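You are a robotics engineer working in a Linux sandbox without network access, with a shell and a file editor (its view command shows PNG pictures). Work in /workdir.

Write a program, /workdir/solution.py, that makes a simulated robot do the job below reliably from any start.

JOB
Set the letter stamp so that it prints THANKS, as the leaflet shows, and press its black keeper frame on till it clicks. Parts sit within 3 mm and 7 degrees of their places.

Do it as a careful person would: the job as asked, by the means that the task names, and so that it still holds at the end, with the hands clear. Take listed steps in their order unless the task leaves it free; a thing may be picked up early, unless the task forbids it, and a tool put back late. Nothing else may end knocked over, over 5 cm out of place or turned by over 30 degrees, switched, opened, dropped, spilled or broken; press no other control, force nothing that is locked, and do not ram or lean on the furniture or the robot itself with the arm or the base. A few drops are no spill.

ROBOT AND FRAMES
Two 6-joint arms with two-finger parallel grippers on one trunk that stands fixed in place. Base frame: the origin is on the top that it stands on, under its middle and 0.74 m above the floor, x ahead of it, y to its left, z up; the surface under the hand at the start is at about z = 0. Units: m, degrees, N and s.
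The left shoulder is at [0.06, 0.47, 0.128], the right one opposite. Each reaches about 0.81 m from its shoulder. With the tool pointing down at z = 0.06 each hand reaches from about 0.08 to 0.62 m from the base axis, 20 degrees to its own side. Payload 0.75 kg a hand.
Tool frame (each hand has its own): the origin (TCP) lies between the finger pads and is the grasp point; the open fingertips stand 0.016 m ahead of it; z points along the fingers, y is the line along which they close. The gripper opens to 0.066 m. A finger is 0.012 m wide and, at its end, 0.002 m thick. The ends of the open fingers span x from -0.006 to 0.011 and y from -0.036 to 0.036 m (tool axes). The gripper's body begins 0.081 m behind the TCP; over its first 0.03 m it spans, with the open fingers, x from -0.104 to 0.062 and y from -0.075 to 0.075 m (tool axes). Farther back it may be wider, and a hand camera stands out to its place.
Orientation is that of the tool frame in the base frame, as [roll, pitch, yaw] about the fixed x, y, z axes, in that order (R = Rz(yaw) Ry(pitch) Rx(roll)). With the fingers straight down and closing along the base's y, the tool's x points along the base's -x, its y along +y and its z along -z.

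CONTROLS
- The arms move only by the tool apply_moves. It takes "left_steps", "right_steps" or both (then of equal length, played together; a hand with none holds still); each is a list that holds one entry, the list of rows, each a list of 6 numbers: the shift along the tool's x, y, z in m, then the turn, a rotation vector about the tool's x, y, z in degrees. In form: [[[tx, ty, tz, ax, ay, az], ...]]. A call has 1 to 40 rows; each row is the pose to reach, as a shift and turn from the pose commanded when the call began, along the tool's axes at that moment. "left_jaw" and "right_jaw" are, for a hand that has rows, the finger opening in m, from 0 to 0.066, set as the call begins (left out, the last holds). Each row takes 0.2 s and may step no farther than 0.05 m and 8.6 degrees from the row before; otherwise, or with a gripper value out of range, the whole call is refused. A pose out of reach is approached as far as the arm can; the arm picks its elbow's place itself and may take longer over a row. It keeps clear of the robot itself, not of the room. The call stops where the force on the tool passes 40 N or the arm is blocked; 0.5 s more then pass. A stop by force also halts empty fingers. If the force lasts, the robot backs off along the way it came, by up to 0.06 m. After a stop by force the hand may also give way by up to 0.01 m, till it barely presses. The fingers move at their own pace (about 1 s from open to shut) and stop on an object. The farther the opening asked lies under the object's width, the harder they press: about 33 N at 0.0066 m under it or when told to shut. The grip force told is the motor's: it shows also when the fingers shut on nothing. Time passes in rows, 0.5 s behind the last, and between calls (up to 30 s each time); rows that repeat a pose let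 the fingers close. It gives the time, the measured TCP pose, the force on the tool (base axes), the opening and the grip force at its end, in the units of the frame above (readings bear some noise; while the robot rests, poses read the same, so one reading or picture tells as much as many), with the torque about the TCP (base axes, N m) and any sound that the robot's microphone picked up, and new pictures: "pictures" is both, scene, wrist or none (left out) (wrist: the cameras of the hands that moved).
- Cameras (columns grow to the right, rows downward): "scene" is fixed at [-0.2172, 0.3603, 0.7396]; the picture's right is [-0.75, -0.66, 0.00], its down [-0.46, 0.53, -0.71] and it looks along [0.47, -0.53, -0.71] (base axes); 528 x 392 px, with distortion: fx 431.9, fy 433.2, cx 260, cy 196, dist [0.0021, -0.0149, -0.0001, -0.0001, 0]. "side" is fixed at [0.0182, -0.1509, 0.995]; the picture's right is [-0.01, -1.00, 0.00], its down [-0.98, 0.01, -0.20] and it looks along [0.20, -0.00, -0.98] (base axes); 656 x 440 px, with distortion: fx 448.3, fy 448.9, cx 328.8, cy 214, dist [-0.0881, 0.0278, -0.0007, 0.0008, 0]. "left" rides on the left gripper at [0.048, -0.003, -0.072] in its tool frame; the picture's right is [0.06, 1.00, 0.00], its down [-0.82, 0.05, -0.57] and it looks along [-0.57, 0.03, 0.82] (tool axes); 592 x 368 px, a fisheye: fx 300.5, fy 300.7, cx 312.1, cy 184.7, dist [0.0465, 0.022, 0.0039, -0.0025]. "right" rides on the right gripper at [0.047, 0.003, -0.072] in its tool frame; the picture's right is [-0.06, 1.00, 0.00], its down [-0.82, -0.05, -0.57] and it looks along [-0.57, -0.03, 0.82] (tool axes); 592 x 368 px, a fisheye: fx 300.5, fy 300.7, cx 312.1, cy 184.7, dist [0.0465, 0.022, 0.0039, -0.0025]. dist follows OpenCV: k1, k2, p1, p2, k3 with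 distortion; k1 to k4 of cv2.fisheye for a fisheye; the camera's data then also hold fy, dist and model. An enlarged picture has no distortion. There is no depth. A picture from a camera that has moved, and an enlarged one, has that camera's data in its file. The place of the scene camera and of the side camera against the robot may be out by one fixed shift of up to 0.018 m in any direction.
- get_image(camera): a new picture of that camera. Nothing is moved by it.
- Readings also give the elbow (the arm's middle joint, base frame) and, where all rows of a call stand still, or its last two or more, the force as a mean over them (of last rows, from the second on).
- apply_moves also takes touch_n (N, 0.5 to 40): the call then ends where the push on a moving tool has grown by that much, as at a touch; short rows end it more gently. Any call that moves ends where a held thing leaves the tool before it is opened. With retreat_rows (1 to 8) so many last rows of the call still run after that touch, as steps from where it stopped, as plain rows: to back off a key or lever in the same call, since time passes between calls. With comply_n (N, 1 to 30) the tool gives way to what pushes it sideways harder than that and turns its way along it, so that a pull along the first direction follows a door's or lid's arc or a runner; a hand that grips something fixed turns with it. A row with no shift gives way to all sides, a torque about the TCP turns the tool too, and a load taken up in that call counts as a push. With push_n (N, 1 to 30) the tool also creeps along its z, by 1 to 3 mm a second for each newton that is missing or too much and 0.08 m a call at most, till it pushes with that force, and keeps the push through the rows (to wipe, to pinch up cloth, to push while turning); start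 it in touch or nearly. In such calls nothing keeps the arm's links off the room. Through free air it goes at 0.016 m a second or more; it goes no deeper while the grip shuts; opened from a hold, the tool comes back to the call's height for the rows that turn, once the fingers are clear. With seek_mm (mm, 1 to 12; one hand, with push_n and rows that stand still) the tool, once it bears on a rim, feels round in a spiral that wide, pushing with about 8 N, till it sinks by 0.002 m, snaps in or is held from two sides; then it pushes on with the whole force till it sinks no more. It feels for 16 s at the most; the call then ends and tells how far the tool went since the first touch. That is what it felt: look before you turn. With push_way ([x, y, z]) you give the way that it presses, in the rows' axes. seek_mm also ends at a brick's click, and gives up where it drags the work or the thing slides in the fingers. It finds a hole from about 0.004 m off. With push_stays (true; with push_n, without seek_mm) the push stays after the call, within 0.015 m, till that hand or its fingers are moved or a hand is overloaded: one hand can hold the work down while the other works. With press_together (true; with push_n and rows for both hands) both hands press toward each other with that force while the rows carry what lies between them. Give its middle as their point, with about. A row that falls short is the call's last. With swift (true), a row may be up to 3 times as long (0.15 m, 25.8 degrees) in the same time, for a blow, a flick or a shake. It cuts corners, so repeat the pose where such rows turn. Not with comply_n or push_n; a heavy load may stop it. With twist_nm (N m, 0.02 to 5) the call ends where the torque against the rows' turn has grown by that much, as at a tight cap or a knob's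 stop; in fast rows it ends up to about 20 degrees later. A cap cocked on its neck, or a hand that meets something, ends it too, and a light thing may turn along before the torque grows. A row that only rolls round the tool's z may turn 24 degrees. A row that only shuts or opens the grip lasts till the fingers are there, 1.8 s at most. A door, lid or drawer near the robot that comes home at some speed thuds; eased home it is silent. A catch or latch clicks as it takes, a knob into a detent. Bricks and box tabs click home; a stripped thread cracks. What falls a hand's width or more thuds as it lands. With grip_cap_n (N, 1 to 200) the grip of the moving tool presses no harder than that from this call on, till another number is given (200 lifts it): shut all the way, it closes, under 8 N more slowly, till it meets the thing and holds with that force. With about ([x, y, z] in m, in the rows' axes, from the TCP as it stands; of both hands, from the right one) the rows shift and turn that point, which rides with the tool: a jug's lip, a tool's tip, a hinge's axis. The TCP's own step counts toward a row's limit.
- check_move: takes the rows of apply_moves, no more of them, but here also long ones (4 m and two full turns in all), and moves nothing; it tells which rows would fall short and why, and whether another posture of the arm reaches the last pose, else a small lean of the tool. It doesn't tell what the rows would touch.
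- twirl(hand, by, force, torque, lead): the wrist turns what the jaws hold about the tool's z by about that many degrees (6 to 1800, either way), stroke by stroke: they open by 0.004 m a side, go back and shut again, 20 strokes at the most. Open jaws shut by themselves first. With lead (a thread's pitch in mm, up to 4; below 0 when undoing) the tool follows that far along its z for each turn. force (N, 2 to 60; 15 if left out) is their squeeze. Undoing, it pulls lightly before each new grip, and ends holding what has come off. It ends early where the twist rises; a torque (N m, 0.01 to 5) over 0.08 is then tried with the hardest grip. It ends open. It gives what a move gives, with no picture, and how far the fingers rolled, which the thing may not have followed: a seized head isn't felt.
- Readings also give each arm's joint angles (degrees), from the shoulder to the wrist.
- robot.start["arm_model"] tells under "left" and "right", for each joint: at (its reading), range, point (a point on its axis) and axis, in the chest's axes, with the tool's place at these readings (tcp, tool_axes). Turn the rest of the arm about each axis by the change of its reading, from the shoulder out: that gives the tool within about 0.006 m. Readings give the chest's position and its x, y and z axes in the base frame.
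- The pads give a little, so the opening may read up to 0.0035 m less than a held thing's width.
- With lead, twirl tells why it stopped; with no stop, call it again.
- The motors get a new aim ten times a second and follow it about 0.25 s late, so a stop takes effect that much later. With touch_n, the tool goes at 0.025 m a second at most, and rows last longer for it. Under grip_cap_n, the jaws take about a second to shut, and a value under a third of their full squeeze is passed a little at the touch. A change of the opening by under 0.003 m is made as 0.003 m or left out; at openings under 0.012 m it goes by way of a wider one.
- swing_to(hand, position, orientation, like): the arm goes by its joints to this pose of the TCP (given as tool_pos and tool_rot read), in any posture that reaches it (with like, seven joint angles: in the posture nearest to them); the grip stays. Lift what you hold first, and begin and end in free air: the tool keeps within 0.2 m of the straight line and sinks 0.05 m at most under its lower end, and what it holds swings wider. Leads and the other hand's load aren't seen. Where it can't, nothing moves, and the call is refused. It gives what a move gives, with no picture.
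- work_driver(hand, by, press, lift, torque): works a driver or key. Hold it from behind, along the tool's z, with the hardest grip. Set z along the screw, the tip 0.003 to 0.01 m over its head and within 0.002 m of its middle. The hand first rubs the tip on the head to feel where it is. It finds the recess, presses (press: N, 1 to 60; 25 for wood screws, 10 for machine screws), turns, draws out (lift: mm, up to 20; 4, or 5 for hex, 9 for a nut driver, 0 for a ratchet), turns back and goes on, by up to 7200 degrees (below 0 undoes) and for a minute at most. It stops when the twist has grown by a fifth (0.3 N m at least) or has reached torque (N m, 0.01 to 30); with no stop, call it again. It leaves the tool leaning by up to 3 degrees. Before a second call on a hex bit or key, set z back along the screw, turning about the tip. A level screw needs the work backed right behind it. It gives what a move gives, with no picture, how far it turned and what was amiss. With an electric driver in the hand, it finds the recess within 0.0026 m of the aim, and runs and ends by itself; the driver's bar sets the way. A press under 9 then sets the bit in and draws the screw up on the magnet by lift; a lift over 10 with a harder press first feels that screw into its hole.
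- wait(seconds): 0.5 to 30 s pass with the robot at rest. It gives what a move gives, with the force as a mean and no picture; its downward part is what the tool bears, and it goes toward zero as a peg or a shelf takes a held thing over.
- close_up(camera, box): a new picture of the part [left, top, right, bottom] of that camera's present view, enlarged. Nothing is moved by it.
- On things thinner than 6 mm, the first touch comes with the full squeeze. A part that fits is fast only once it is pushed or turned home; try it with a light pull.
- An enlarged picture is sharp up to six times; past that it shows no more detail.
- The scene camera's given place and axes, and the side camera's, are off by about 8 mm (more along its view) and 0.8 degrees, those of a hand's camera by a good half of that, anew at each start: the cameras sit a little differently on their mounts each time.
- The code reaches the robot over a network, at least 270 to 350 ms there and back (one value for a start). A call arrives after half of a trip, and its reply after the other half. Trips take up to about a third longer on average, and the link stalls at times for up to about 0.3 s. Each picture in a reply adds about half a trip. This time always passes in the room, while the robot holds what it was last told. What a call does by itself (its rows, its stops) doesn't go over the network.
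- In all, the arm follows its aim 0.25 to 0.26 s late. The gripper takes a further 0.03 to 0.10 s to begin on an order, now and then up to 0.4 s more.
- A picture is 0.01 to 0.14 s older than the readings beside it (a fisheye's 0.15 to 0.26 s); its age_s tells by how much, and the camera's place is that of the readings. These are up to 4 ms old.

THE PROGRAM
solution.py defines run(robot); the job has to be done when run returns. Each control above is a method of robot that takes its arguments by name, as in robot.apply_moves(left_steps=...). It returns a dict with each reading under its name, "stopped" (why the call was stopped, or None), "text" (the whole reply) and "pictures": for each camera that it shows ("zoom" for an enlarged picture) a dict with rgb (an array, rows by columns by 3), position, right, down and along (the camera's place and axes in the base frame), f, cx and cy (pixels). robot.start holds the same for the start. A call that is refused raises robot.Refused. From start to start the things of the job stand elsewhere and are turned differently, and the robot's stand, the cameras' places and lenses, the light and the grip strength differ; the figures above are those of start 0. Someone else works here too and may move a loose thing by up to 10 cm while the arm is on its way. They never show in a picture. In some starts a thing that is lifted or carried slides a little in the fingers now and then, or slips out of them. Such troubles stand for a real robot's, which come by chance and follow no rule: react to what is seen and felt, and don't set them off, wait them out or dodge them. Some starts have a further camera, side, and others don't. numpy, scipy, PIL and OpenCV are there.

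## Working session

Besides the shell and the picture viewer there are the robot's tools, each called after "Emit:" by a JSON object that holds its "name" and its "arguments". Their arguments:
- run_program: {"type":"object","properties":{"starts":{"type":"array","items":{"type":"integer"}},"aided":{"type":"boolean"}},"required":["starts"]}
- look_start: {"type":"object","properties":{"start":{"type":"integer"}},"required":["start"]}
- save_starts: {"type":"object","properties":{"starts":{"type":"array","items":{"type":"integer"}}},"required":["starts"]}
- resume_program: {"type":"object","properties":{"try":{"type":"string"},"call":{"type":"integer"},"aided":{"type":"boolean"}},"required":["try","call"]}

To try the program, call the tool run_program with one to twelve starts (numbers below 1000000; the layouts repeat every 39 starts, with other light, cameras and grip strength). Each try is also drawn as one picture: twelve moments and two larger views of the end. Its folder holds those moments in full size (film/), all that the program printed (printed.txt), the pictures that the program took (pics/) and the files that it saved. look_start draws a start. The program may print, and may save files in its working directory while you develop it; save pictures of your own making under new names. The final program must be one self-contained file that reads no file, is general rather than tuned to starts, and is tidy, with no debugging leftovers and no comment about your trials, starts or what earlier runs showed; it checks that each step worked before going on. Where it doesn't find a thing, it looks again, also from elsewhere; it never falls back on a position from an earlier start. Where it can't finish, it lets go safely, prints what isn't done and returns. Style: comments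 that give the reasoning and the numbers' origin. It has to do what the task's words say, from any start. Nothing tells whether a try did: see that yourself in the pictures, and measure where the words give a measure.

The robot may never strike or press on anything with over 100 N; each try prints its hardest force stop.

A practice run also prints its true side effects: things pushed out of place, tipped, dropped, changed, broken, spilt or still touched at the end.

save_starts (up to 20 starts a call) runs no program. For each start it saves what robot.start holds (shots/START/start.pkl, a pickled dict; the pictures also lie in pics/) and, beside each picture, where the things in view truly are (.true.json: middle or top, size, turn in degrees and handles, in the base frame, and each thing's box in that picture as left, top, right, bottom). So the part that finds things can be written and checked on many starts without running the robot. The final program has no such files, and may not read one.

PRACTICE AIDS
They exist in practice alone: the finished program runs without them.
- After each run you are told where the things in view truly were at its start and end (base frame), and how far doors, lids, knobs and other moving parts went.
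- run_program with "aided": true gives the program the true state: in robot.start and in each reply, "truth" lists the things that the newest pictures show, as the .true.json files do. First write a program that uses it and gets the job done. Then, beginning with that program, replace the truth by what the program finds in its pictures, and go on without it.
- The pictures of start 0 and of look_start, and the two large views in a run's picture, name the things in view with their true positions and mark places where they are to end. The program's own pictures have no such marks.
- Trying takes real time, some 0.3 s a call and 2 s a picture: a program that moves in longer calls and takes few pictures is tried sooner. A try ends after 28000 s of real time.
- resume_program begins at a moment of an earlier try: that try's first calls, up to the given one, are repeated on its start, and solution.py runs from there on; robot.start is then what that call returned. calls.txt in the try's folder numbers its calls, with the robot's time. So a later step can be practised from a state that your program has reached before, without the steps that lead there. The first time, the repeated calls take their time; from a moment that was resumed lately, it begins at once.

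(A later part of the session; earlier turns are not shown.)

View /workdir/dev/m1.png

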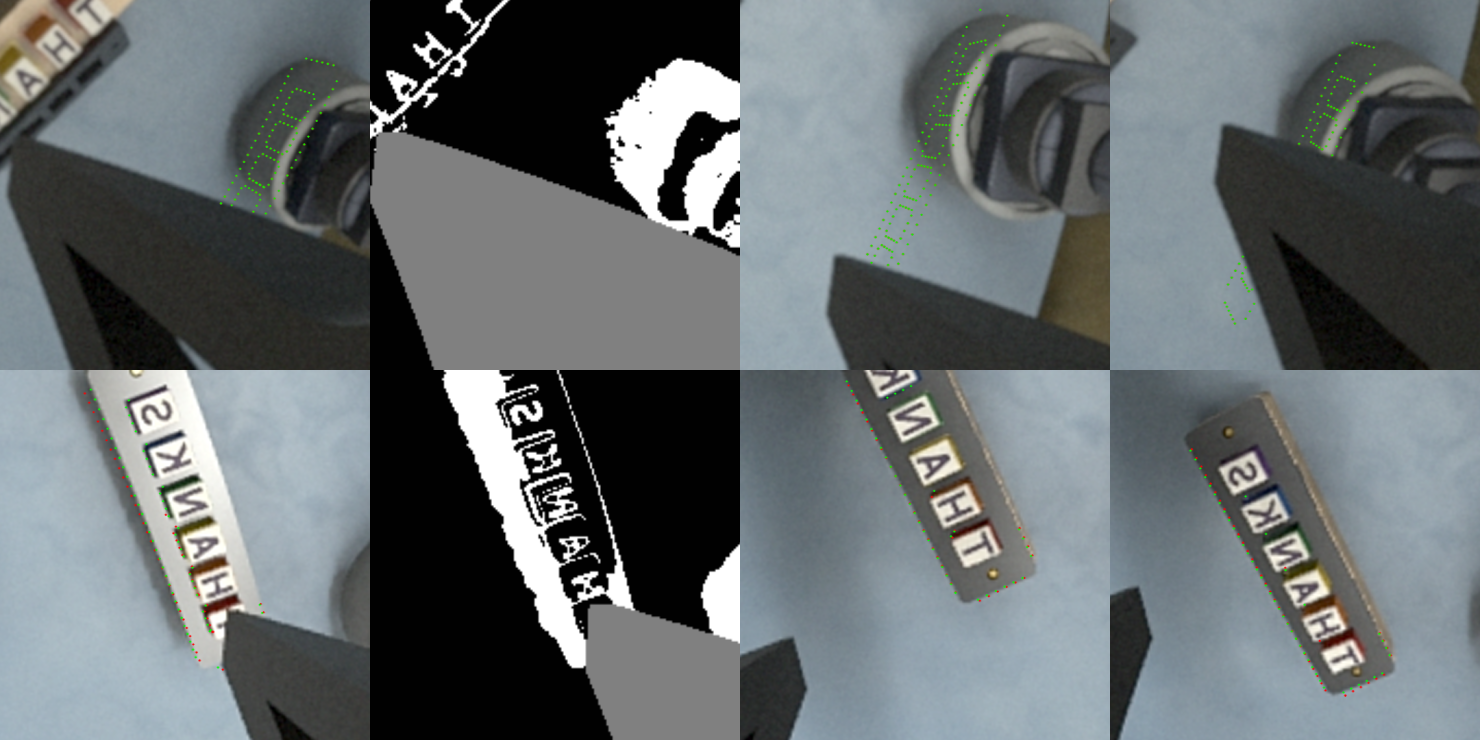

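```bash
cd /workdir; ls; wc -l src/*.py; md5sum dev/final_041.py solution.py; cat src/55_fallen.py
```

```text
__pycache__
dev
pics
runs
shots
solution.py
src
start0
   139 src/10_geom.py
   181 src/20_shapes.py
   148 src/30_sight.py
   164 src/40_belief.py
   177 src/50_search.py
   130 src/55_fallen.py
   134 src/60_room.py
   167 src/65_arm.py
   135 src/68_plan.py
   579 src/70_job.py
  1954 total
d36baeb805398ded80e1e90b2d34737a  dev/final_041.py
a297ad6b7e229b4fc8c93fcbaa69852e  solution.py


# ---------------------------------------------------------------- things that have fallen

# Each block's hue, how far that strays (degrees) and its least saturation under glare, all in white light.
# Maple lies between orange and yellow, at hues of 28 to 38; the blue table's saturation stays under 0.39.
COLOURS = {"T": (0, 12, 0.3), "H": (20.5, 7.5, 0.42), "A": (51, 11, 0.35),
           "N": (120, 38, 0.25), "K": (222, 14, 0.44), "S": (267, 20, 0.3)}
TABLE_COLOUR = np.array([0.67, 0.81, 1], np.float32)
BLOCK_MIDDLE = np.array([0, 0, 13 * MM])
SMALLEST_PATCH = 120      # square millimetres; a block's narrow side has 400, a brass pin 40


def table_colour(belief, view, clutter):
    image, steepness = TABLE.look(belief, view, 0)
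    return np.median(image[(steepness > 0.5) & (clutter == 0)], 0)


def coloured(image, table, letter):
    """The largest patch of a block's colour in an image; the table's colour there tells the light."""
    hue, saturation, value = cv2.split(cv2.cvtColor(image / table * TABLE_COLOUR, cv2.COLOR_RGB2HSV))
    middle, stray, least = COLOURS[letter]
    mask = (abs((hue - middle + 180) % 360 - 180) < stray) & (saturation > least) & (value > 0.15)
    labels = cv2.connectedComponents(cv2.medianBlur(mask.astype(np.uint8), 3))[1]
    return labels == 1 + np.bincount(labels.ravel(), minlength=2)[1:].argmax()


def find_colour(belief, view, clutter, letter):
    """Roughly where a view shows a block's colour, or None."""
    image, steepness = TABLE.look(belief, view, 0.02)
    usable = (steepness > 0.6) & (clutter <= LOW_CLUTTER)
    patch = coloured(image * usable[..., None], table_colour(belief, view, clutter), letter)
    return TABLE.grid[patch].mean(0) if patch.sum() * (TABLE.cell / MM) ** 2 > SMALLEST_PATCH else None


def crossing(eyes, rays):
    """The point that is nearest to some lines of sight."""
    across = [np.eye(3) - np.outer(ray, ray) / (ray @ ray) for ray in rays]
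    return np.linalg.lstsq(np.vstack(across), np.hstack([A @ eye for A, eye in zip(across, eyes)]), rcond=None)[0]


def fit_faces(belief, views, letter):
    """The pose of a block that stands upright at any height, or None unless three views show its letter."""
    faces = []
    for view in views:
        camera = belief.camera(view)
        faces += [(camera[:3, 3], camera @ seen) for _, which, seen in find_letters(belief, view) if which == letter][:1]
    if len(faces) < 3:
        return None
    face = np.array([0, 0, BLOCK_TOP - MM])
    return pose(*crossing([eye for eye, _ in faces], [apply(T, face) - eye for eye, T in faces]) - face, yaw_of(faces[0][1]))


def fit_colour(belief, patches):
    """The pose in which a block best covers its patches of colour in some enlarged views, and their overlap."""
    eyes, rays, seen = [], [], []
    for view, patch in patches:
        camera, lens, middle = belief.camera(view), view.lens, np.argwhere(patch).mean(0)[::-1]
        pixels = middle + np.mgrid[-10:11, -10:11].reshape(2, -1).T * 2 * MM * lens["f"] / camera[2, 3]
        eyes.append(camera[:3, 3])
        rays.append(np.c_[(pixels - [lens["cx"], lens["cy"]]) / lens["f"], np.ones(len(pixels))] @ camera[:3, :3].T)
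        seen.append(view.sample(patch.astype(np.float32), pixels[None])[0] > 0.5)
    eyes, rays, seen = np.array(eyes), np.array(rays, np.float32), np.array(seen)
    middle = crossing(eyes, rays.mean(1))

    def overlap(T):
        eye = apply(inverse(T), eyes).astype(np.float32).T[..., None]
        ray = (rays @ T[:3, :3].astype(np.float32)).transpose(2, 0, 1)
        depths = []      # at which each ray meets the flange, the body and the face
        for corners in FALLEN.corners:
            low, high = ((f(corners, 0).astype(np.float32)[:, None, None] - eye) / ray for f in (np.min, np.max))
            enters, leaves = np.minimum(low, high).max(0), np.maximum(low, high).min(0)
            depths.append(np.where(enters < leaves, enters, np.inf))
        shown = np.minimum(depths[0], depths[1]) < depths[2]
        return (shown & seen).sum() / (shown | seen).sum()

    def improved(T, size):
        twists = draws.standard_normal((60, 6)) * size * np.repeat([2 * MM, 9 * DEG], 3)
        return max([T] + [T @ inverse(centred) @ from_twist(twist) @ centred for twist in twists], key=overlap)

    draws, centred = np.random.default_rng(0), pose(*-BLOCK_MIDDLE)
    best = [pose(*middle) @ from_twist([0, 0, 0, *turn]) @ centred for turn in Rotation.random(1500, draws).as_rotvec()]
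    for keep, size in ((24, 1), (16, 0.7), (8, 0.5), (4, 0.3), (2, 0.15)):
        best = [improved(T, size) for T in sorted(best, key=overlap)[-keep:]]
    return max(((T, overlap(T)) for T in best), key=lambda fit: fit[1])


def greyness(belief, view, clutter):
    """1 where a picture shows the keeper's colour, -1 where it shows another, 0 where the hand is.
    Even under glare the keeper is 0.15 to 0.35 redder than the table in this measure, and hardly brighter."""
    red, green, blue = cv2.split(np.log(view.smooth + 5) - np.log(table_colour(belief, view, clutter) + 5))
    grey = (abs(red - blue - 0.26) < 0.13) & (abs(red + blue - 2 * green) < 0.15) & (green < 0.25)
    return np.where(grey, 1, -1).astype(np.float32) * (1 - hand_cover(belief, view))


def keeper_skin():
    """Points all over the keeper, from its middle, and the outward area that each stands for."""
    frame = [(x, y) for x in np.arange(-77, 78, 5.5) for y in (-18.4, -13.1)]
    frame += [(x, y) for x in (-80, -73, -67, *(POCKETS[1:] + 11), 67, 73, 80) for y in (-7.9, -2.6)]
    skin = [(x, s * y, 3 * up, 0, 0, 29 * up) for x, y in frame for s in (-1, 1) for up in (-1, 1)]
    skin += [(x, 21 * s, 0, 0, 33 * s, 0) for x in np.arange(-77, 78, 5.5) for s in (-1, 1)]
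    skin += [(83 * s, y, 0, 42 * s, 0, 0) for y in np.linspace(-14, 14, 5) for s in (-1, 1)]
    return np.array(skin)[:, :3] * MM, np.array(skin)[:, 3:] / (166 * 42 - 6 * 17 * 21)


def fit_keeper(belief, views, clutter, place):
    """The pose, within 0.12 m of a place, in which the keeper covers most of its colour and least of others,
    and how much more that is, as a share of its face."""
    points, areas = keeper_skin()
    greys, draws = [greyness(belief, view, clutter) for view in views], np.random.default_rng(0)

    def cover(tried, blur):
        turns, total = Rotation.from_euler("ZYX", tried[:, 3:]).as_matrix().transpose(0, 2, 1), 0
        spots = points @ turns + tried[:, None, :3]
        for view, grey in zip(views, greys):
            camera = belief.camera(view)
            rays = camera[:3, 3] - spots
            facing = np.maximum((areas @ turns * rays).sum(-1), 0) / norm(rays)
            pixels = view.project(apply(inverse(camera), spots))
            total += (view.sample(cv2.GaussianBlur(grey, (0, 0), blur), pixels) * view.contains(pixels) * facing).sum(1)
        return total / len(views) - (clutter[TABLE.index(tried)] > LOW_CLUTTER) - (tried[:, 2] - spots[..., 2].min(1) > tried[:, 2] + 3 * MM)

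    best = np.r_[place[:2], 0.028, 0, 0, 0] + draws.uniform(-1, 1, (6000, 6)) * [0.12, 0.12, 0.025, 90 * DEG, 10 * DEG, 75 * DEG]
    for keep, size in ((60, 1), (40, 0.7), (20, 0.5), (12, 0.35), (8, 0.25), (6, 0.15), (4, 0.1)):
        best = best[np.argsort(cover(best, 0.5 + 4 * size))[-keep:]]
        tried = best[:, None] + draws.standard_normal((keep, 1200 // keep, 6)) * size * [0.01, 0.01, 0.01, 7 * DEG, 5 * DEG, 20 * DEG]
        tried[:, 0] = best
        best = tried[np.arange(keep), cover(tried.reshape(-1, 6), 0.5 + 4 * size).reshape(keep, -1).argmax(1)]
    covers = cover(best, 0.5)
    return pose(*best[covers.argmax()]) @ pose(z=-3 * MM), covers.max()
```

```bash
cd /workdir; cat src/70_job.py
```

```text
# ---------------------------------------------------------------- the job

class Unfinished(Exception):
    """The job can't be carried on."""


# Hand poses (x, y, lean in degrees) for the survey. The fingers leave a strip 0.11 m wide of each
# picture clear, so the strips lie 0.08 m apart; the hands lean to see the middle, which is far from both.
SURVEY = {"left": [(0.29, 0.07, -14), (0.21, 0.10, -3), (0.32, 0.15, 6), (0.22, 0.20, 15), (0.30, 0.29, 15)],
          "right": [(0.29, -0.35, 15), (0.23, -0.27, 15), (0.32, -0.19, 15), (0.21, -0.13, 10),
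                    (0.32, -0.09, -2), (0.22, -0.05, -12)]}
WIDE_OPEN = 0.066
MOST_LEGS = 7         # of a thing's way; a block on its head needs five at worst
MOST_SETBACKS = 12    # in one step, counted by their weights

# How a thing goes in: its heights over the seat when just clear and when 4.5 mm past where it could catch, how far
# out from its middle it must fit, and how near it is lined up there. A block's chamfer takes up 1.8 mm; the
# keeper's windows clear each block by 1 mm, less the block's own 0.3 mm of play.
Entry = namedtuple("Entry", "clear entered arm play")
ENTRY = dict.fromkeys(WORD, Entry(12 * MM, 4.5 * MM, 14 * MM, 1.1 * MM))
ENTRY["keeper"] = Entry(21.5 * MM, 14.5 * MM, 55 * MM, 0.65 * MM)


def looking_down(hand, x, y, lean=0.0, z=0.25):
    return pose(x, y, z, -np.sign(SHOULDER[hand][1]) * 90 * DEG, lean * DEG) @ DOWN


def strip_of(T):
    """The y of the clear strip that a hand camera sees from the tool pose T."""
    camera = T @ CAMERA["right"]
    ray = camera[:3, :3] @ [0, -0.4, 1]
    return camera[1, 3] - ray[1] / ray[2] * camera[2, 3]


PARKING = {"left": looking_down("left", 0.30, 0.38), "right": looking_down("right", 0.32, -0.38)}


def levelled(T, z):
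    return pose(T[0, 3], T[1, 3], z, yaw_of(T))


def apart(T, other):
    """How far two poses differ; a turn counts by the way that it moves a point 40 mm out."""
    return norm(to_twist(inverse(T) @ other) * np.repeat([1, 0.04], 3))


def nearest(poses, T):
    return min(poses, key=lambda other: apart(T, other))


class Job:
    def __init__(self, robot):
        self.robot, self.belief = robot, Belief()
        self.arms = {hand: Arm(robot, self.belief, hand) for hand in HANDS}
        self.clutter = np.zeros(TABLE.grid.shape[:2], np.float32)
        self.to_do = ["survey", *WORD, "keeper", "click"]

    def obstacles(self, *without):
        return Obstacles(self.belief, self.clutter, without)

    # ---- finding things

    def survey(self):
        views = []
        for other, hand in (HANDS, HANDS[::-1]):
            self.arms[other].travel([PARKING[other]])
            arm = self.arms[hand]
            for place in SURVEY[hand]:
                arm.travel([looking_down(hand, *place)], WIDE_OPEN)
                views.append(arm.look())
        self.read_survey(views)
        for name in [*WORD, "keeper", "mount"]:
            if name not in self.belief.things:
                self.search(name)
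                self.clutter = survey_clutter(self.belief, views)      # it had been taken for clutter

    def read_survey(self, views):
        belief = self.belief
        for _ in range(2):      # the second time round, the arms' errors are known from the start
            belief.start_over()
            for view in views:
                belief.moved(view.hand, view.joints, view.width)
                belief.observe(view, view.hand)
                self.note_letters(view)
        for name in ("mount", "keeper"):
            self.note_bar(views, name)
        for arm in self.arms.values():
            arm.read(arm.reply)
        self.clutter = survey_clutter(belief, views)

    def note_letters(self, view, wanted=None):
        """Follow up the loose blocks in a view; gives their letters. One that is far from its place has been moved."""
        belief, noted = self.belief, []
        for likeness, letter, seen in find_letters(belief, view):
            T = belief.camera(view) @ seen
            clutter = self.clutter[TABLE.index(T[:3, 3])]
            if letter in (*noted, *belief.fallen) or belief.carrier(letter) or clutter > TALL_CLUTTER:
                continue
            known = letter in belief.things
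            if known and letter in SAME_UPSIDE_DOWN and T[:3, 0] @ belief.pose(letter)[:3, 0] < 0:
                seen = seen @ pose(yaw=np.pi)
            if not known or belief.bearing(view, letter, seen).surprise > TOO_SURPRISING:
                taken = any(norm(belief.pose(other)[:2, 3] - T[:2, 3]) < 0.015 for other in belief.things if other != letter)
                sought = letter == wanted and clutter <= LOW_CLUTTER
                if likeness < (SURE if taken else MAYBE if sought else SURE if known else LIKELY):
                    continue
                if known:debug("moved", letter, T[:2, 3].round(3), "%.2f" % likeness)
                self.found(letter, belief.camera(view) @ seen, spread_of(60, 0.1, 0.1, 10))
            belief.absorb(view, letter, belief.bearing(view, letter, seen))
            noted.append(letter)
        return noted

    def note_bar(self, views, name):
        """Look for the mount or the keeper in some views; gives whether it is there."""
        belief, T = self.belief, find_bar(self.belief, views, name)
        if T is None:
            return False
        if name in belief.things:
            T = nearest([T, T @ pose(yaw=np.pi)], belief.pose(name))
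        self.found(name, T, spread_of(6, 0.3, 0.1, 2) if name == "mount" else spread_of(6, 6, 3, 2))
        if not any([belief.observe(view, name, least=0.45) for view in views]):
            return False
        debug("bar", name, (T := belief.pose(name))[:3, 3].round(4), "%.1f" % (lean_of(T) / DEG), quiet=abs(T[2, 3] - KEEPER_REST * (name == "keeper")) < 3 * MM)
        return name == "mount" or self.keeper_lies_flat(views) or self.note_fallen_keeper()

    def keeper_lies_flat(self, views):
        """The keeper's height and tilt show poorly from above, so if it seems to lie on its cradle or the table, it does."""
        belief, T = self.belief, self.belief.pose("keeper")
        bottom = min((0, KEEPER_REST), key=lambda z: abs(T[2, 3] - z))
        if abs(T[2, 3] - bottom) > 6 * MM or lean_of(T) > 4 * DEG:
            return False
        self.found("keeper", levelled(T, bottom), spread_of(4, 0.3, 0.1, 1))
        for view in views:
            belief.observe(view, "keeper")
        return True

    def note_fallen_keeper(self):
        """Find how the keeper lies near where it is believed to be; gives whether it is there."""
        belief, place = self.belief, self.belief.pose("keeper")[:2, 3]
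        views = [view for _, view in self.views_round(place)]
        T, cover = fit_keeper(belief, views, self.clutter, place) if views else (None, 0)
        debug("grey", "%.2f" % cover, T[:3, 3].round(4), np.degrees(Rotation.from_matrix(T[:3, :3]).as_euler("ZYX")).round(1))
        if cover < 0.15:
            return False
        self.found("keeper", T @ pose(roll=np.pi * (T[2, 2] < 0), z=6 * MM * (T[2, 2] < 0)), spread_of(2, 3, 5, 2))
        for view in views:
            belief.loosen("keeper", spread_of(0.3, 0.5, 0.5, 0.2))
            belief.observe(view, "keeper", least=0.4)
        T = belief.pose("keeper")
        debug("rest", T[:3, 3].round(4), np.degrees(Rotation.from_matrix(T[:3, :3]).as_euler("ZYX")).round(1))
        if not self.keeper_lies_flat(views) and "mount" in belief.things:
            if min(apart(T, seat) for seat in seats_of(belief.pose("mount"), "keeper")) < 6 * MM:
                belief.place("keeper", T, spread_of(1, 3, 3, 1), "mount")      # it has fallen into place
        return True

    def found(self, name, T, spread):
        self.belief.place(name, T, spread)
        self.clutter[(grown(heights_of(self.belief, [name]), 0.03) > 0) & (self.clutter <= LOW_CLUTTER)] = 0

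    def search(self, name, fallen=False):
        """Look for a thing from the survey's places, those near where it was first, then from others between them.
        A block that may have fallen is sought by its colour, since its letter may not show."""
        belief, views = self.belief, []
        belief.fallen.discard(name)
        if name == "keeper" and name in belief.things and self.note_fallen_keeper():
            return
        y = belief.pose(name)[1, 3] if name in belief.things else 0.0
        nearer = "left" if y > 0.05 else "right"
        for shift in ((0, 0, 0), (0.03, 0.04, -0.03)):
            places = [(hand, pose(*np.multiply(shift, [1, -np.sign(place[1]), 1])) @ looking_down(hand, *place))
                      for hand in HANDS for place in SURVEY[hand]]
            for hand, T in sorted(places, key=lambda p: (p[0] != nearer, abs(strip_of(p[1]) - y))):
                arm = self.call_up(hand)
                self.travel(arm, T, None if arm.held else WIDE_OPEN)
                views.append(arm.look())
                there = name in self.note_letters(views[-1], None if fallen else name)
                if name not in WORD:
                    there = self.note_bar(views, name)
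                elif fallen:
                    place = belief.pose(name)[:2, 3] if there else find_colour(belief, views[-1], self.clutter, name)
                    there = place is not None and self.note_fallen(name, place)
                if there:
                    return
            fallen = not fallen
        raise Unfinished(f"{name} can't be found")

    def views_round(self, place):
        """Look at a place from all sides, or from as near to that as the hand can get; gives the arm and each view."""
        arm = self.call_up("left" if place[1] > 0 else "right")
        for angle in np.arange(6) * 60 * DEG:
            obstacles = self.obstacles()
            for x in np.linspace(place[0], 0.25, 6):      # the arms have most room at x = 0.25
                T = looking_down(arm.hand, x + 0.07 * np.cos(angle), 0)
                T[1, 3] += place[1] + 0.05 * np.sin(angle) - strip_of(T)
                if obstacles.strain(arm.hand, T, WIDE_OPEN) < np.inf:
                    self.travel(arm, T, None if arm.held else WIDE_OPEN)
                    view = arm.look()
                    self.note_letters(view)
                    yield arm, view
                    break

    def look_round(self, name):
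        """See how much room there truly is round a thing, as the survey errs on the safe side."""
        clutter = self.clutter
        for _, view in self.views_round(self.belief.pose(name)[:3, 3]):
            clutter = carved(clutter, self.belief, view)
        self.clutter = np.minimum(self.clutter, grown(clutter, 0.008))

    def note_fallen(self, name, place):
        """Find how the block lies whose colour or letter has shown at a place; gives whether it is there."""
        belief, views, patches = self.belief, [], []
        belief.fallen.add(name)
        belief.place(name, pose(*place), spread_of(10, 10, 90, 90))
        for arm, view in self.views_round(place):
            closer = arm.look_closer(view, name)
            patch = coloured(closer.smooth, table_colour(belief, view, self.clutter), name)
            views.append(view)
            if patch.sum() * (belief.camera(view)[2, 3] / closer.lens["f"] / MM) ** 2 > SMALLEST_PATCH:
                patches.append((closer, patch))
        T, overlap = fit_colour(belief, patches) if len(patches) > 1 else (None, 0)
        debug("fallen", name, len(patches), "%.2f" % overlap, overlap and (apply(T, BLOCK_MIDDLE).round(4), T[:3, 2].round(2)))
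        # A lying block overlaps its patches by 0.87 and more. An upright one shows little colour, but its letter.
        upright = fit_faces(belief, views, name) if overlap < 0.85 else None
        if upright is None and overlap < 0.5:
            belief.fallen.discard(name)
            return False
        T = T if upright is None else upright
        if upright is not None:debug("upright", T[:3, 3].round(4))
        on_table = lowest(T) < 6 * MM
        self.found(name, raised(T, -lowest(T) * on_table), spread_of(2, 2, 3, 3))
        if on_table and T[2, 2] > np.cos(15 * DEG):
            self.stand(name)
        return True

    def stand(self, name):
        """Take a thing to stand on the table where it is."""
        self.belief.fallen.discard(name)
        self.belief.place(name, levelled(self.belief.pose(name), 0), spread_of(4, 0.1, 0.1, 4))

    def see_mount(self, view):
        """Fit the mount in a view. It is light, so a touch may have shifted it by some millimetres."""
        if not self.belief.observe(view, "mount", least=0.5):
            self.belief.loosen("mount", spread_of(3, 0, 0, 2))
            if not self.belief.observe(view, "mount"):
                raise Lost("mount")

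    def locate(self, arm, name):
        """Fit a thing that should lie under the hand."""
        belief, view = self.belief, arm.look()
        before = belief.pose(name)
        noted = self.note_letters(view)
        if apart(before, belief.pose(name)) > 0.015:
            raise Setback(f"{name} has been moved")
        if name in belief.fallen:
            view = arm.look_closer(view, name)
        if not belief.observe(view, name, least=0.5 if name in belief.fallen else 0.6):
            raise Lost(name, fallen=name in (*noted, *belief.fallen))
        if name in WORD and name not in belief.fallen and not shows_letter(view, belief.seen_from(view, name), name):
            raise Lost(name)

    # ---- carrying things

    def travel(self, arm, goal, jaw=None):
        carried = [hand_points(max(round(arm.width, 3), jaw or 0))]
        for name in arm.held:
            carried += [apply(inverse(arm.pose) @ self.belief.pose(name), corners) for corners in SHAPES[name].corners]
        corners = self.obstacles().route(arm.hand, arm.pose, goal, np.vstack(carried))
        if corners is None:
            raise Setback("no clear way")
        arm.travel(corners, jaw)

    def call_up(self, hand):
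        """The arm of that hand, with the other one out of its way."""
        for other in self.arms.values():
            if other.hand != hand and norm(other.pose[:3, 3] - PARKING[other.hand][:3, 3]) > 0.05:
                self.travel(other, PARKING[other.hand])
        return self.arms[hand]

    def pick_up(self, arm, name, grasp):
        belief = self.belief
        over = at_height(belief.pose(name) @ grasp.pose, TRAVEL_HEIGHT)
        blind = over[2, 0] < -np.sin(25 * DEG)      # leaning so, the camera doesn't see what is straight under the fingers
        self.travel(arm, at_height(over @ pose(z=-0.08 * blind), TRAVEL_HEIGHT), grasp.width + SPARE)
        self.locate(arm, name)
        if blind:
            self.travel(arm, over)
        goal = belief.pose(name) @ grasp.pose
        arm.settle(goal, goal[2, 3] + 0.025, 1.3 * MM)
        if arm.pose[2, 3] > goal[2, 3] + 5 * MM:
            raise Setback(f"the fingers came down on something over {name}")
        arm.grip(0)
        least = 11 * MM if name in belief.fallen else grasp.width - 4 * MM      # a fallen block may turn as it is gripped
        if not least < arm.width < grasp.width + 2 * MM:
            closed = arm.width
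            arm.grip(grasp.width + SPARE)
            raise Setback(f"the fingers closed to {closed / MM:.0f} mm on {name}")
        # Closing, the fingers draw the thing to their middle and square it.
        in_hand = inverse(grasp.pose)
        in_hand[[0, 2], 3] = (inverse(arm.pose) @ belief.pose(name))[[0, 2], 3]
        belief.place(name, arm.pose @ in_hand, spread_of(1.5, 1.5, 2.5, 1.5), arm.hand)
        arm.grasp = grasp._replace(width=arm.width + MM) if name in belief.fallen else grasp
        arm.rise(0.02)

    def check_hold(self, arm, name):
        """Find how a thing sits in the fingers; gives the hand's view."""
        belief, view = self.belief, arm.look()
        if arm.width < arm.grasp.width - 4 * MM:
            raise Lost(name)
        if name in belief.fallen:      # it is only to be set down, and is looked at anew there
            return view
        before = belief.pose(name)
        if not belief.observe_held(arm.look_closer(view, name), name):
            raise Askew(name)
        slide = to_twist(inverse(before) @ belief.pose(name))
        debug("slide", (slide / [MM, MM, MM, DEG, DEG, DEG]).round(1), quiet=norm(slide[:3]) < 2 * MM and norm(slide[3:]) < 2 * DEG)
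        if norm(slide[:2]) > 4 * MM or norm(slide[3:]) > 4 * DEG:      # enough to call for another posture
            raise Setback(f"{name} has slid in the fingers")
        return view

    def hold_on(self, arm, name):
        """The tool's pose in the frame of the thing that it holds."""
        return inverse(self.belief.pose(name)) @ arm.pose

    def tool_for(self, arm, name, target):
        return target @ self.hold_on(arm, name)

    def set_down(self, arm, name, stop):
        self.travel(arm, at_height(self.tool_for(arm, name, stop), TRAVEL_HEIGHT))
        self.note_letters(self.check_hold(arm, name))
        if not lies_free(self.obstacles(name), name, stop):
            raise Setback(f"something lies where {name} was to be set down")
        self.let_go(arm, name, stop)

    def let_go(self, arm, name, stop):
        goal = raised(self.tool_for(arm, name, stop), overhang(self.hold_on(arm, name)))
        arm.settle(raised(goal, 4 * MM), goal[2, 3] + 0.035, 3 * MM)
        arm.rise(goal[2, 3] - arm.pose[2, 3] - 0.5 * MM)
        arm.grip(arm.grasp.width + SPARE)
        if stop[2, 2] > 0.99:
            self.stand(name)
        else:
            self.belief.place(name, stop, spread_of(4, 1, 3, 3))
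        arm.rise(0.03)

    # ---- putting the stamp together

    def offset(self, name, seat):
        """The twist from a seat (mount's frame) to the thing that belongs there."""
        return to_twist(inverse(self.belief.pose("mount") @ seat) @ self.belief.pose(name))

    def line_up(self, arm, name, seat):
        """Bring a held thing right over its seat, seeing both in one picture."""
        belief, entry = self.belief, ENTRY[name]

        def goal():
            return self.tool_for(arm, name, raised(belief.pose("mount") @ seat, entry.clear))

        over = at_height(goal(), TRAVEL_HEIGHT)
        if name == "keeper":      # from straight above, it hides the mount
            beside = [pose(*belief.pose("mount")[:3, 1] * side) @ over for side in (-0.055, 0.055)]
            over = min(beside, key=lambda T: self.obstacles().strain(arm.hand, T, arm.grasp.width))
        self.travel(arm, over)
        self.see_mount(self.check_hold(arm, name))
        for _ in range(4):
            ends = apply(inverse(arm.pose) @ belief.pose(name), [(-entry.arm, 0, 0), (entry.arm, 0, 0)])
            arm.settle(goal(), goal()[2, 3] + 0.025, 0.7 * entry.play, ends)
            self.see_mount(self.check_hold(arm, name))
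            debug("miss %.1f" % (arm.miss(goal(), ends) / MM), (self.offset(name, seat) / [MM, MM, MM, DEG, DEG, DEG]).round(1), quiet=True)
            if arm.miss(goal(), ends) < entry.play:
                return

    def enter(self, arm, name, seat):
        """Lower a thing that is lined up past where it could catch; gives whether it went in."""
        entered = ENTRY[name].entered
        arm.rise(entered - self.offset(name, seat)[2], step=0.003)
        debug("entered", (self.offset(name, seat) / [MM, MM, MM, DEG, DEG, DEG]).round(1), quiet=True)
        if self.offset(name, seat)[2] > entered + 2 * MM:
            arm.press(3, 6)      # more than the joints' friction, too little to harm
            caught = self.offset(name, seat)[2] > entered + 2 * MM
            debug("nudged", (self.offset(name, seat) / [MM, MM, MM, DEG, DEG, DEG]).round(1))
            arm.press(0)
            if caught:
                return False
        if name == "keeper":      # caught at one end, it tips in the fingers while the hand goes on down
            self.check_hold(arm, name)
            debug("seen", (self.offset(name, seat) / [MM, MM, MM, DEG, DEG, DEG]).round(1), quiet=True)
            return self.offset(name, seat)[2] + ENTRY[name].arm * abs(self.offset(name, seat)[4]) < entered + 3 * MM
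        return True

    def seat(self, arm, name, seat):
        self.line_up(arm, name, seat)
        self.belief.loosen("mount", spread_of(1.5, 0, 0, 1))      # it is light, and what goes in may drag it
        if not self.enter(arm, name, seat):
            arm.rise(0.02)
            raise Setback(f"{name} did not go in")
        arm.rise(overhang(self.hold_on(arm, name)) - ENTRY[name].entered, step=0.003)
        debug("down", (self.offset(name, seat) / [MM, MM, MM, DEG, DEG, DEG]).round(1), quiet=True)
        arm.grip(arm.grasp.width + SPARE)
        self.belief.place(name, self.belief.pose("mount") @ seat, spread_of(0.5, 3, 3, 1), "mount")
        arm.rise(0.03)

    def check_seated(self, arm, name):
        """Look whether a thing that was let go on the mount sits in its place; if not, it counts as loose."""
        belief, view = self.belief, arm.look()
        self.see_mount(view)
        seat = nearest(seats_of(np.eye(4), name), inverse(belief.pose("mount")) @ belief.pose(name))
        closer = arm.look_closer(view, name)
        for doubting in (False, True):
            if doubting:
                belief.place(name, raised(belief.pose("mount") @ seat, 5 * MM), spread_of(3, 6, 10, 5))
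            seen = belief.observe(closer, name, least=0.45 if name == "keeper" else 0.6)      # its edges fade into its shadow
            off = self.offset(name, seat)
            debug("after", seen, (off / [MM, MM, MM, DEG, DEG, DEG]).round(1), quiet=seen and abs(off[2]) < 2 * MM)
            # Caught on a pocket's rim, a block stands 9 mm high or leans by 20 degrees and more.
            if seen and off[2] < 4 * MM and norm(off[3:]) < 6 * DEG:
                return belief.place(name, belief.pose("mount") @ seat, spread_of(0.2, 0.2, 0.2, 0.2), "mount")
        raise Setback(f"{name} does not sit right") if seen and name in WORD else Lost(name, fallen=True)

    def next_leg(self, name):
        belief, obstacles, hand = self.belief, self.obstacles(name), self.belief.carrier(name)
        held = hand and [self.arms[hand].grasp._replace(cost=0, pose=self.hold_on(self.arms[hand], name))]
        if name in belief.fallen:
            return plan_righting(obstacles, name, belief.pose(name), held)
        grasps = held or grips(obstacles, belief.pose(name), GRASPS[name])
        leg = plan_carry(obstacles, name, grasps, seats_of(belief.pose("mount"), name))
        return best_leg(obstacles, held, free_stops(obstacles, name)) if held and leg is NO_WAY else leg

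    def fit(self, name):
        """Carry a thing to its seat, from wherever it is by now."""
        belief, arm = self.belief, None
        for _ in range(MOST_LEGS):
            if belief.carrier(name) == "mount":
                return self.check_seated(arm or self.hover_over(name), name)
            leg = self.next_leg(name)
            for end in (name, "mount"):
                if leg is NO_WAY:
                    self.look_round(end)
                    leg = self.next_leg(name)
            if leg is NO_WAY:
                raise Unfinished(f"there is no way to bring {name} to its place")
            debug(name, leg.grasp.hand, "%.1f" % leg.cost, "" if leg.target[2, 3] > 14 * MM else leg.target[:3, 3], quiet=leg.cost < 2)
            seat, arm = inverse(belief.pose("mount")) @ leg.target, self.call_up(leg.grasp.hand)
            if not arm.held:
                self.pick_up(arm, name, leg.grasp)
            if name not in belief.fallen and leg.target[2, 3] > 5 * MM:
                self.seat(arm, name, seat)
            else:
                self.set_down(arm, name, leg.target)
        raise Unfinished(f"{name} can't be brought nearer to its place")

    def hover_over(self, name):
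        """An arm, brought to where it has a good view of a thing."""
        T = self.belief.pose(name)
        grasps = strained(self.obstacles(name), raised(T, 0.03), GRASPS[name])
        if not grasps:
            raise Unfinished(f"{name} is out of reach")
        arm = self.call_up(grasps[0].hand)
        self.travel(arm, raised(T @ grasps[0].pose, 0.03), grasps[0].width + SPARE)
        return arm

    def choose_direction(self):
        """The mount is the same from both ends, so the word begins at the end that is easier on the arms."""
        mount, letters = self.belief.pose("mount"), []
        for name in WORD:
            obstacles = self.obstacles(name)
            letters.append((obstacles, name, strained(obstacles, self.belief.pose(name), GRASPS[name])))

        def cost(T):      # capped, since a closer look may yet open a way
            return sum(min(20, plan_carry(room, name, grasps, seats_of(T, name)).cost) for room, name, grasps in letters)

        self.found("mount", min([mount, mount @ pose(yaw=np.pi)], key=cost), spread_of(3, 0.3, 0.1, 1))

    def clicked(self):
        return any(word in arm.heard for arm in self.arms.values() for word in ("snap", "click"))

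    def click(self):
        """Press on the keeper, a little harder each time, till it is heard to snap."""
        belief = self.belief
        for presses in PRESSES:
            for press in [] if self.clicked() else strained(self.obstacles(), belief.pose("mount"), presses)[:1]:
                arm = self.call_up(press.hand)
                self.travel(arm, raised(belief.pose("mount") @ press.pose, 0.03), press.width + SPARE)
                self.see_mount(arm.look())
                goal = belief.pose("mount") @ press.pose
                arm.settle(goal, goal[2, 3] + 0.025, 1.3 * MM)
                arm.rise(goal[2, 3] - arm.pose[2, 3] - 5 * MM, step=0.003)
                force = 5
                # Push fits take up to 30 N; the reading includes friction, and the robot stops at 40 N.
                while arm.press(force - 2, force) < 33 and force < 50 and not self.clicked():
                    debug("press", force, arm.reply[arm.hand + "_ft_force"], "%.1f" % ((arm.pose[2, 3] - goal[2, 3]) / MM), quiet=True)
                    force += 4
                debug("pressed", press.hand, press.pose[0, 3].round(3), force, arm.reply[arm.hand + "_ft_force"])
                arm.press(*np.linspace(force, 0, 4))
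                arm.rise(0.04)
        if not self.clicked():
            raise Unfinished("the keeper would not click")

    # ---- the whole

    def recover(self, why):
        belief = self.belief
        for arm in self.arms.values():
            for name in arm.held:
                arm.grip(0)
                if arm.width < arm.grasp.width - 4 * MM:
                    belief.place(name, levelled(belief.pose(name), 0), spread_of(30, 0.1, 0.1, 30))
                    why = Lost(name, fallen=True)
                elif isinstance(why, Askew):
                    self.put_away(arm, name)
        if isinstance(why, Lost):
            self.search(why.name, why.fallen)

    def put_away(self, arm, name):
        """Set a held thing down on any free spot."""
        obstacles, grasp = self.obstacles(name), arm.grasp._replace(pose=self.hold_on(arm, name))
        leg = self.next_leg(name) if name in self.belief.fallen else best_leg(obstacles, [grasp], free_stops(obstacles, name))
        if leg is NO_WAY:
            raise Unfinished(f"there is nowhere to set {name} down")
        self.travel(arm, at_height(leg.target @ grasp.pose, TRAVEL_HEIGHT))
        self.let_go(arm, name, leg.target)

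    def do(self, step):
        if step == "survey":
            self.survey()
            self.choose_direction()
        elif step == "click":
            self.click()
        else:
            self.fit(step)

    def work(self):
        why, setbacks = None, 0
        while self.to_do:
            try:
                if why:
                    self.recover(why)
                self.do(self.to_do[0])
                self.to_do.pop(0)
                why, setbacks = None, 0
            except Setback as setback:
                print(f"{self.to_do[0]}: {setback}")
                why, setbacks = setback, setbacks + setback.weight
                if setbacks > MOST_SETBACKS:
                    raise Unfinished(f"{self.to_do[0]} went wrong too often")

    def abandon(self, arm, name):
        """Lower a held thing where it is, till it touches or is down, and let go."""
        belief = self.belief
        bottom = apply(belief.pose(name), np.vstack(SHAPES[name].corners))[:, 2].min()
        with suppress(Setback):
            arm.rise(-bottom, step=0.004, touch_n=15)      # the joints' friction alone may read up to that
        belief.place(name, belief.pose(name), spread_of(4, 4, 10, 10))
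        with suppress(Setback):
            arm.grip(arm.grasp.width + SPARE)
            arm.rise(0.05)

    def finish(self):
        """Set down whatever is still held, and take the hands well clear."""
        for arm in self.arms.values():
            for name in arm.held:
                with suppress(Setback, Unfinished):
                    self.put_away(arm, name)
            for name in arm.held:
                self.abandon(arm, name)
            with suppress(Setback):
                self.travel(arm, PARKING[arm.hand])


def run(robot):
    job = Job(robot)
    try:
        job.work()
        print("The stamp is set and its keeper has clicked.")
    except Unfinished as why:
        print(f"Stopped, as {why}. Not done: {', '.join(job.to_do)}.")
    finally:
        job.finish()
```

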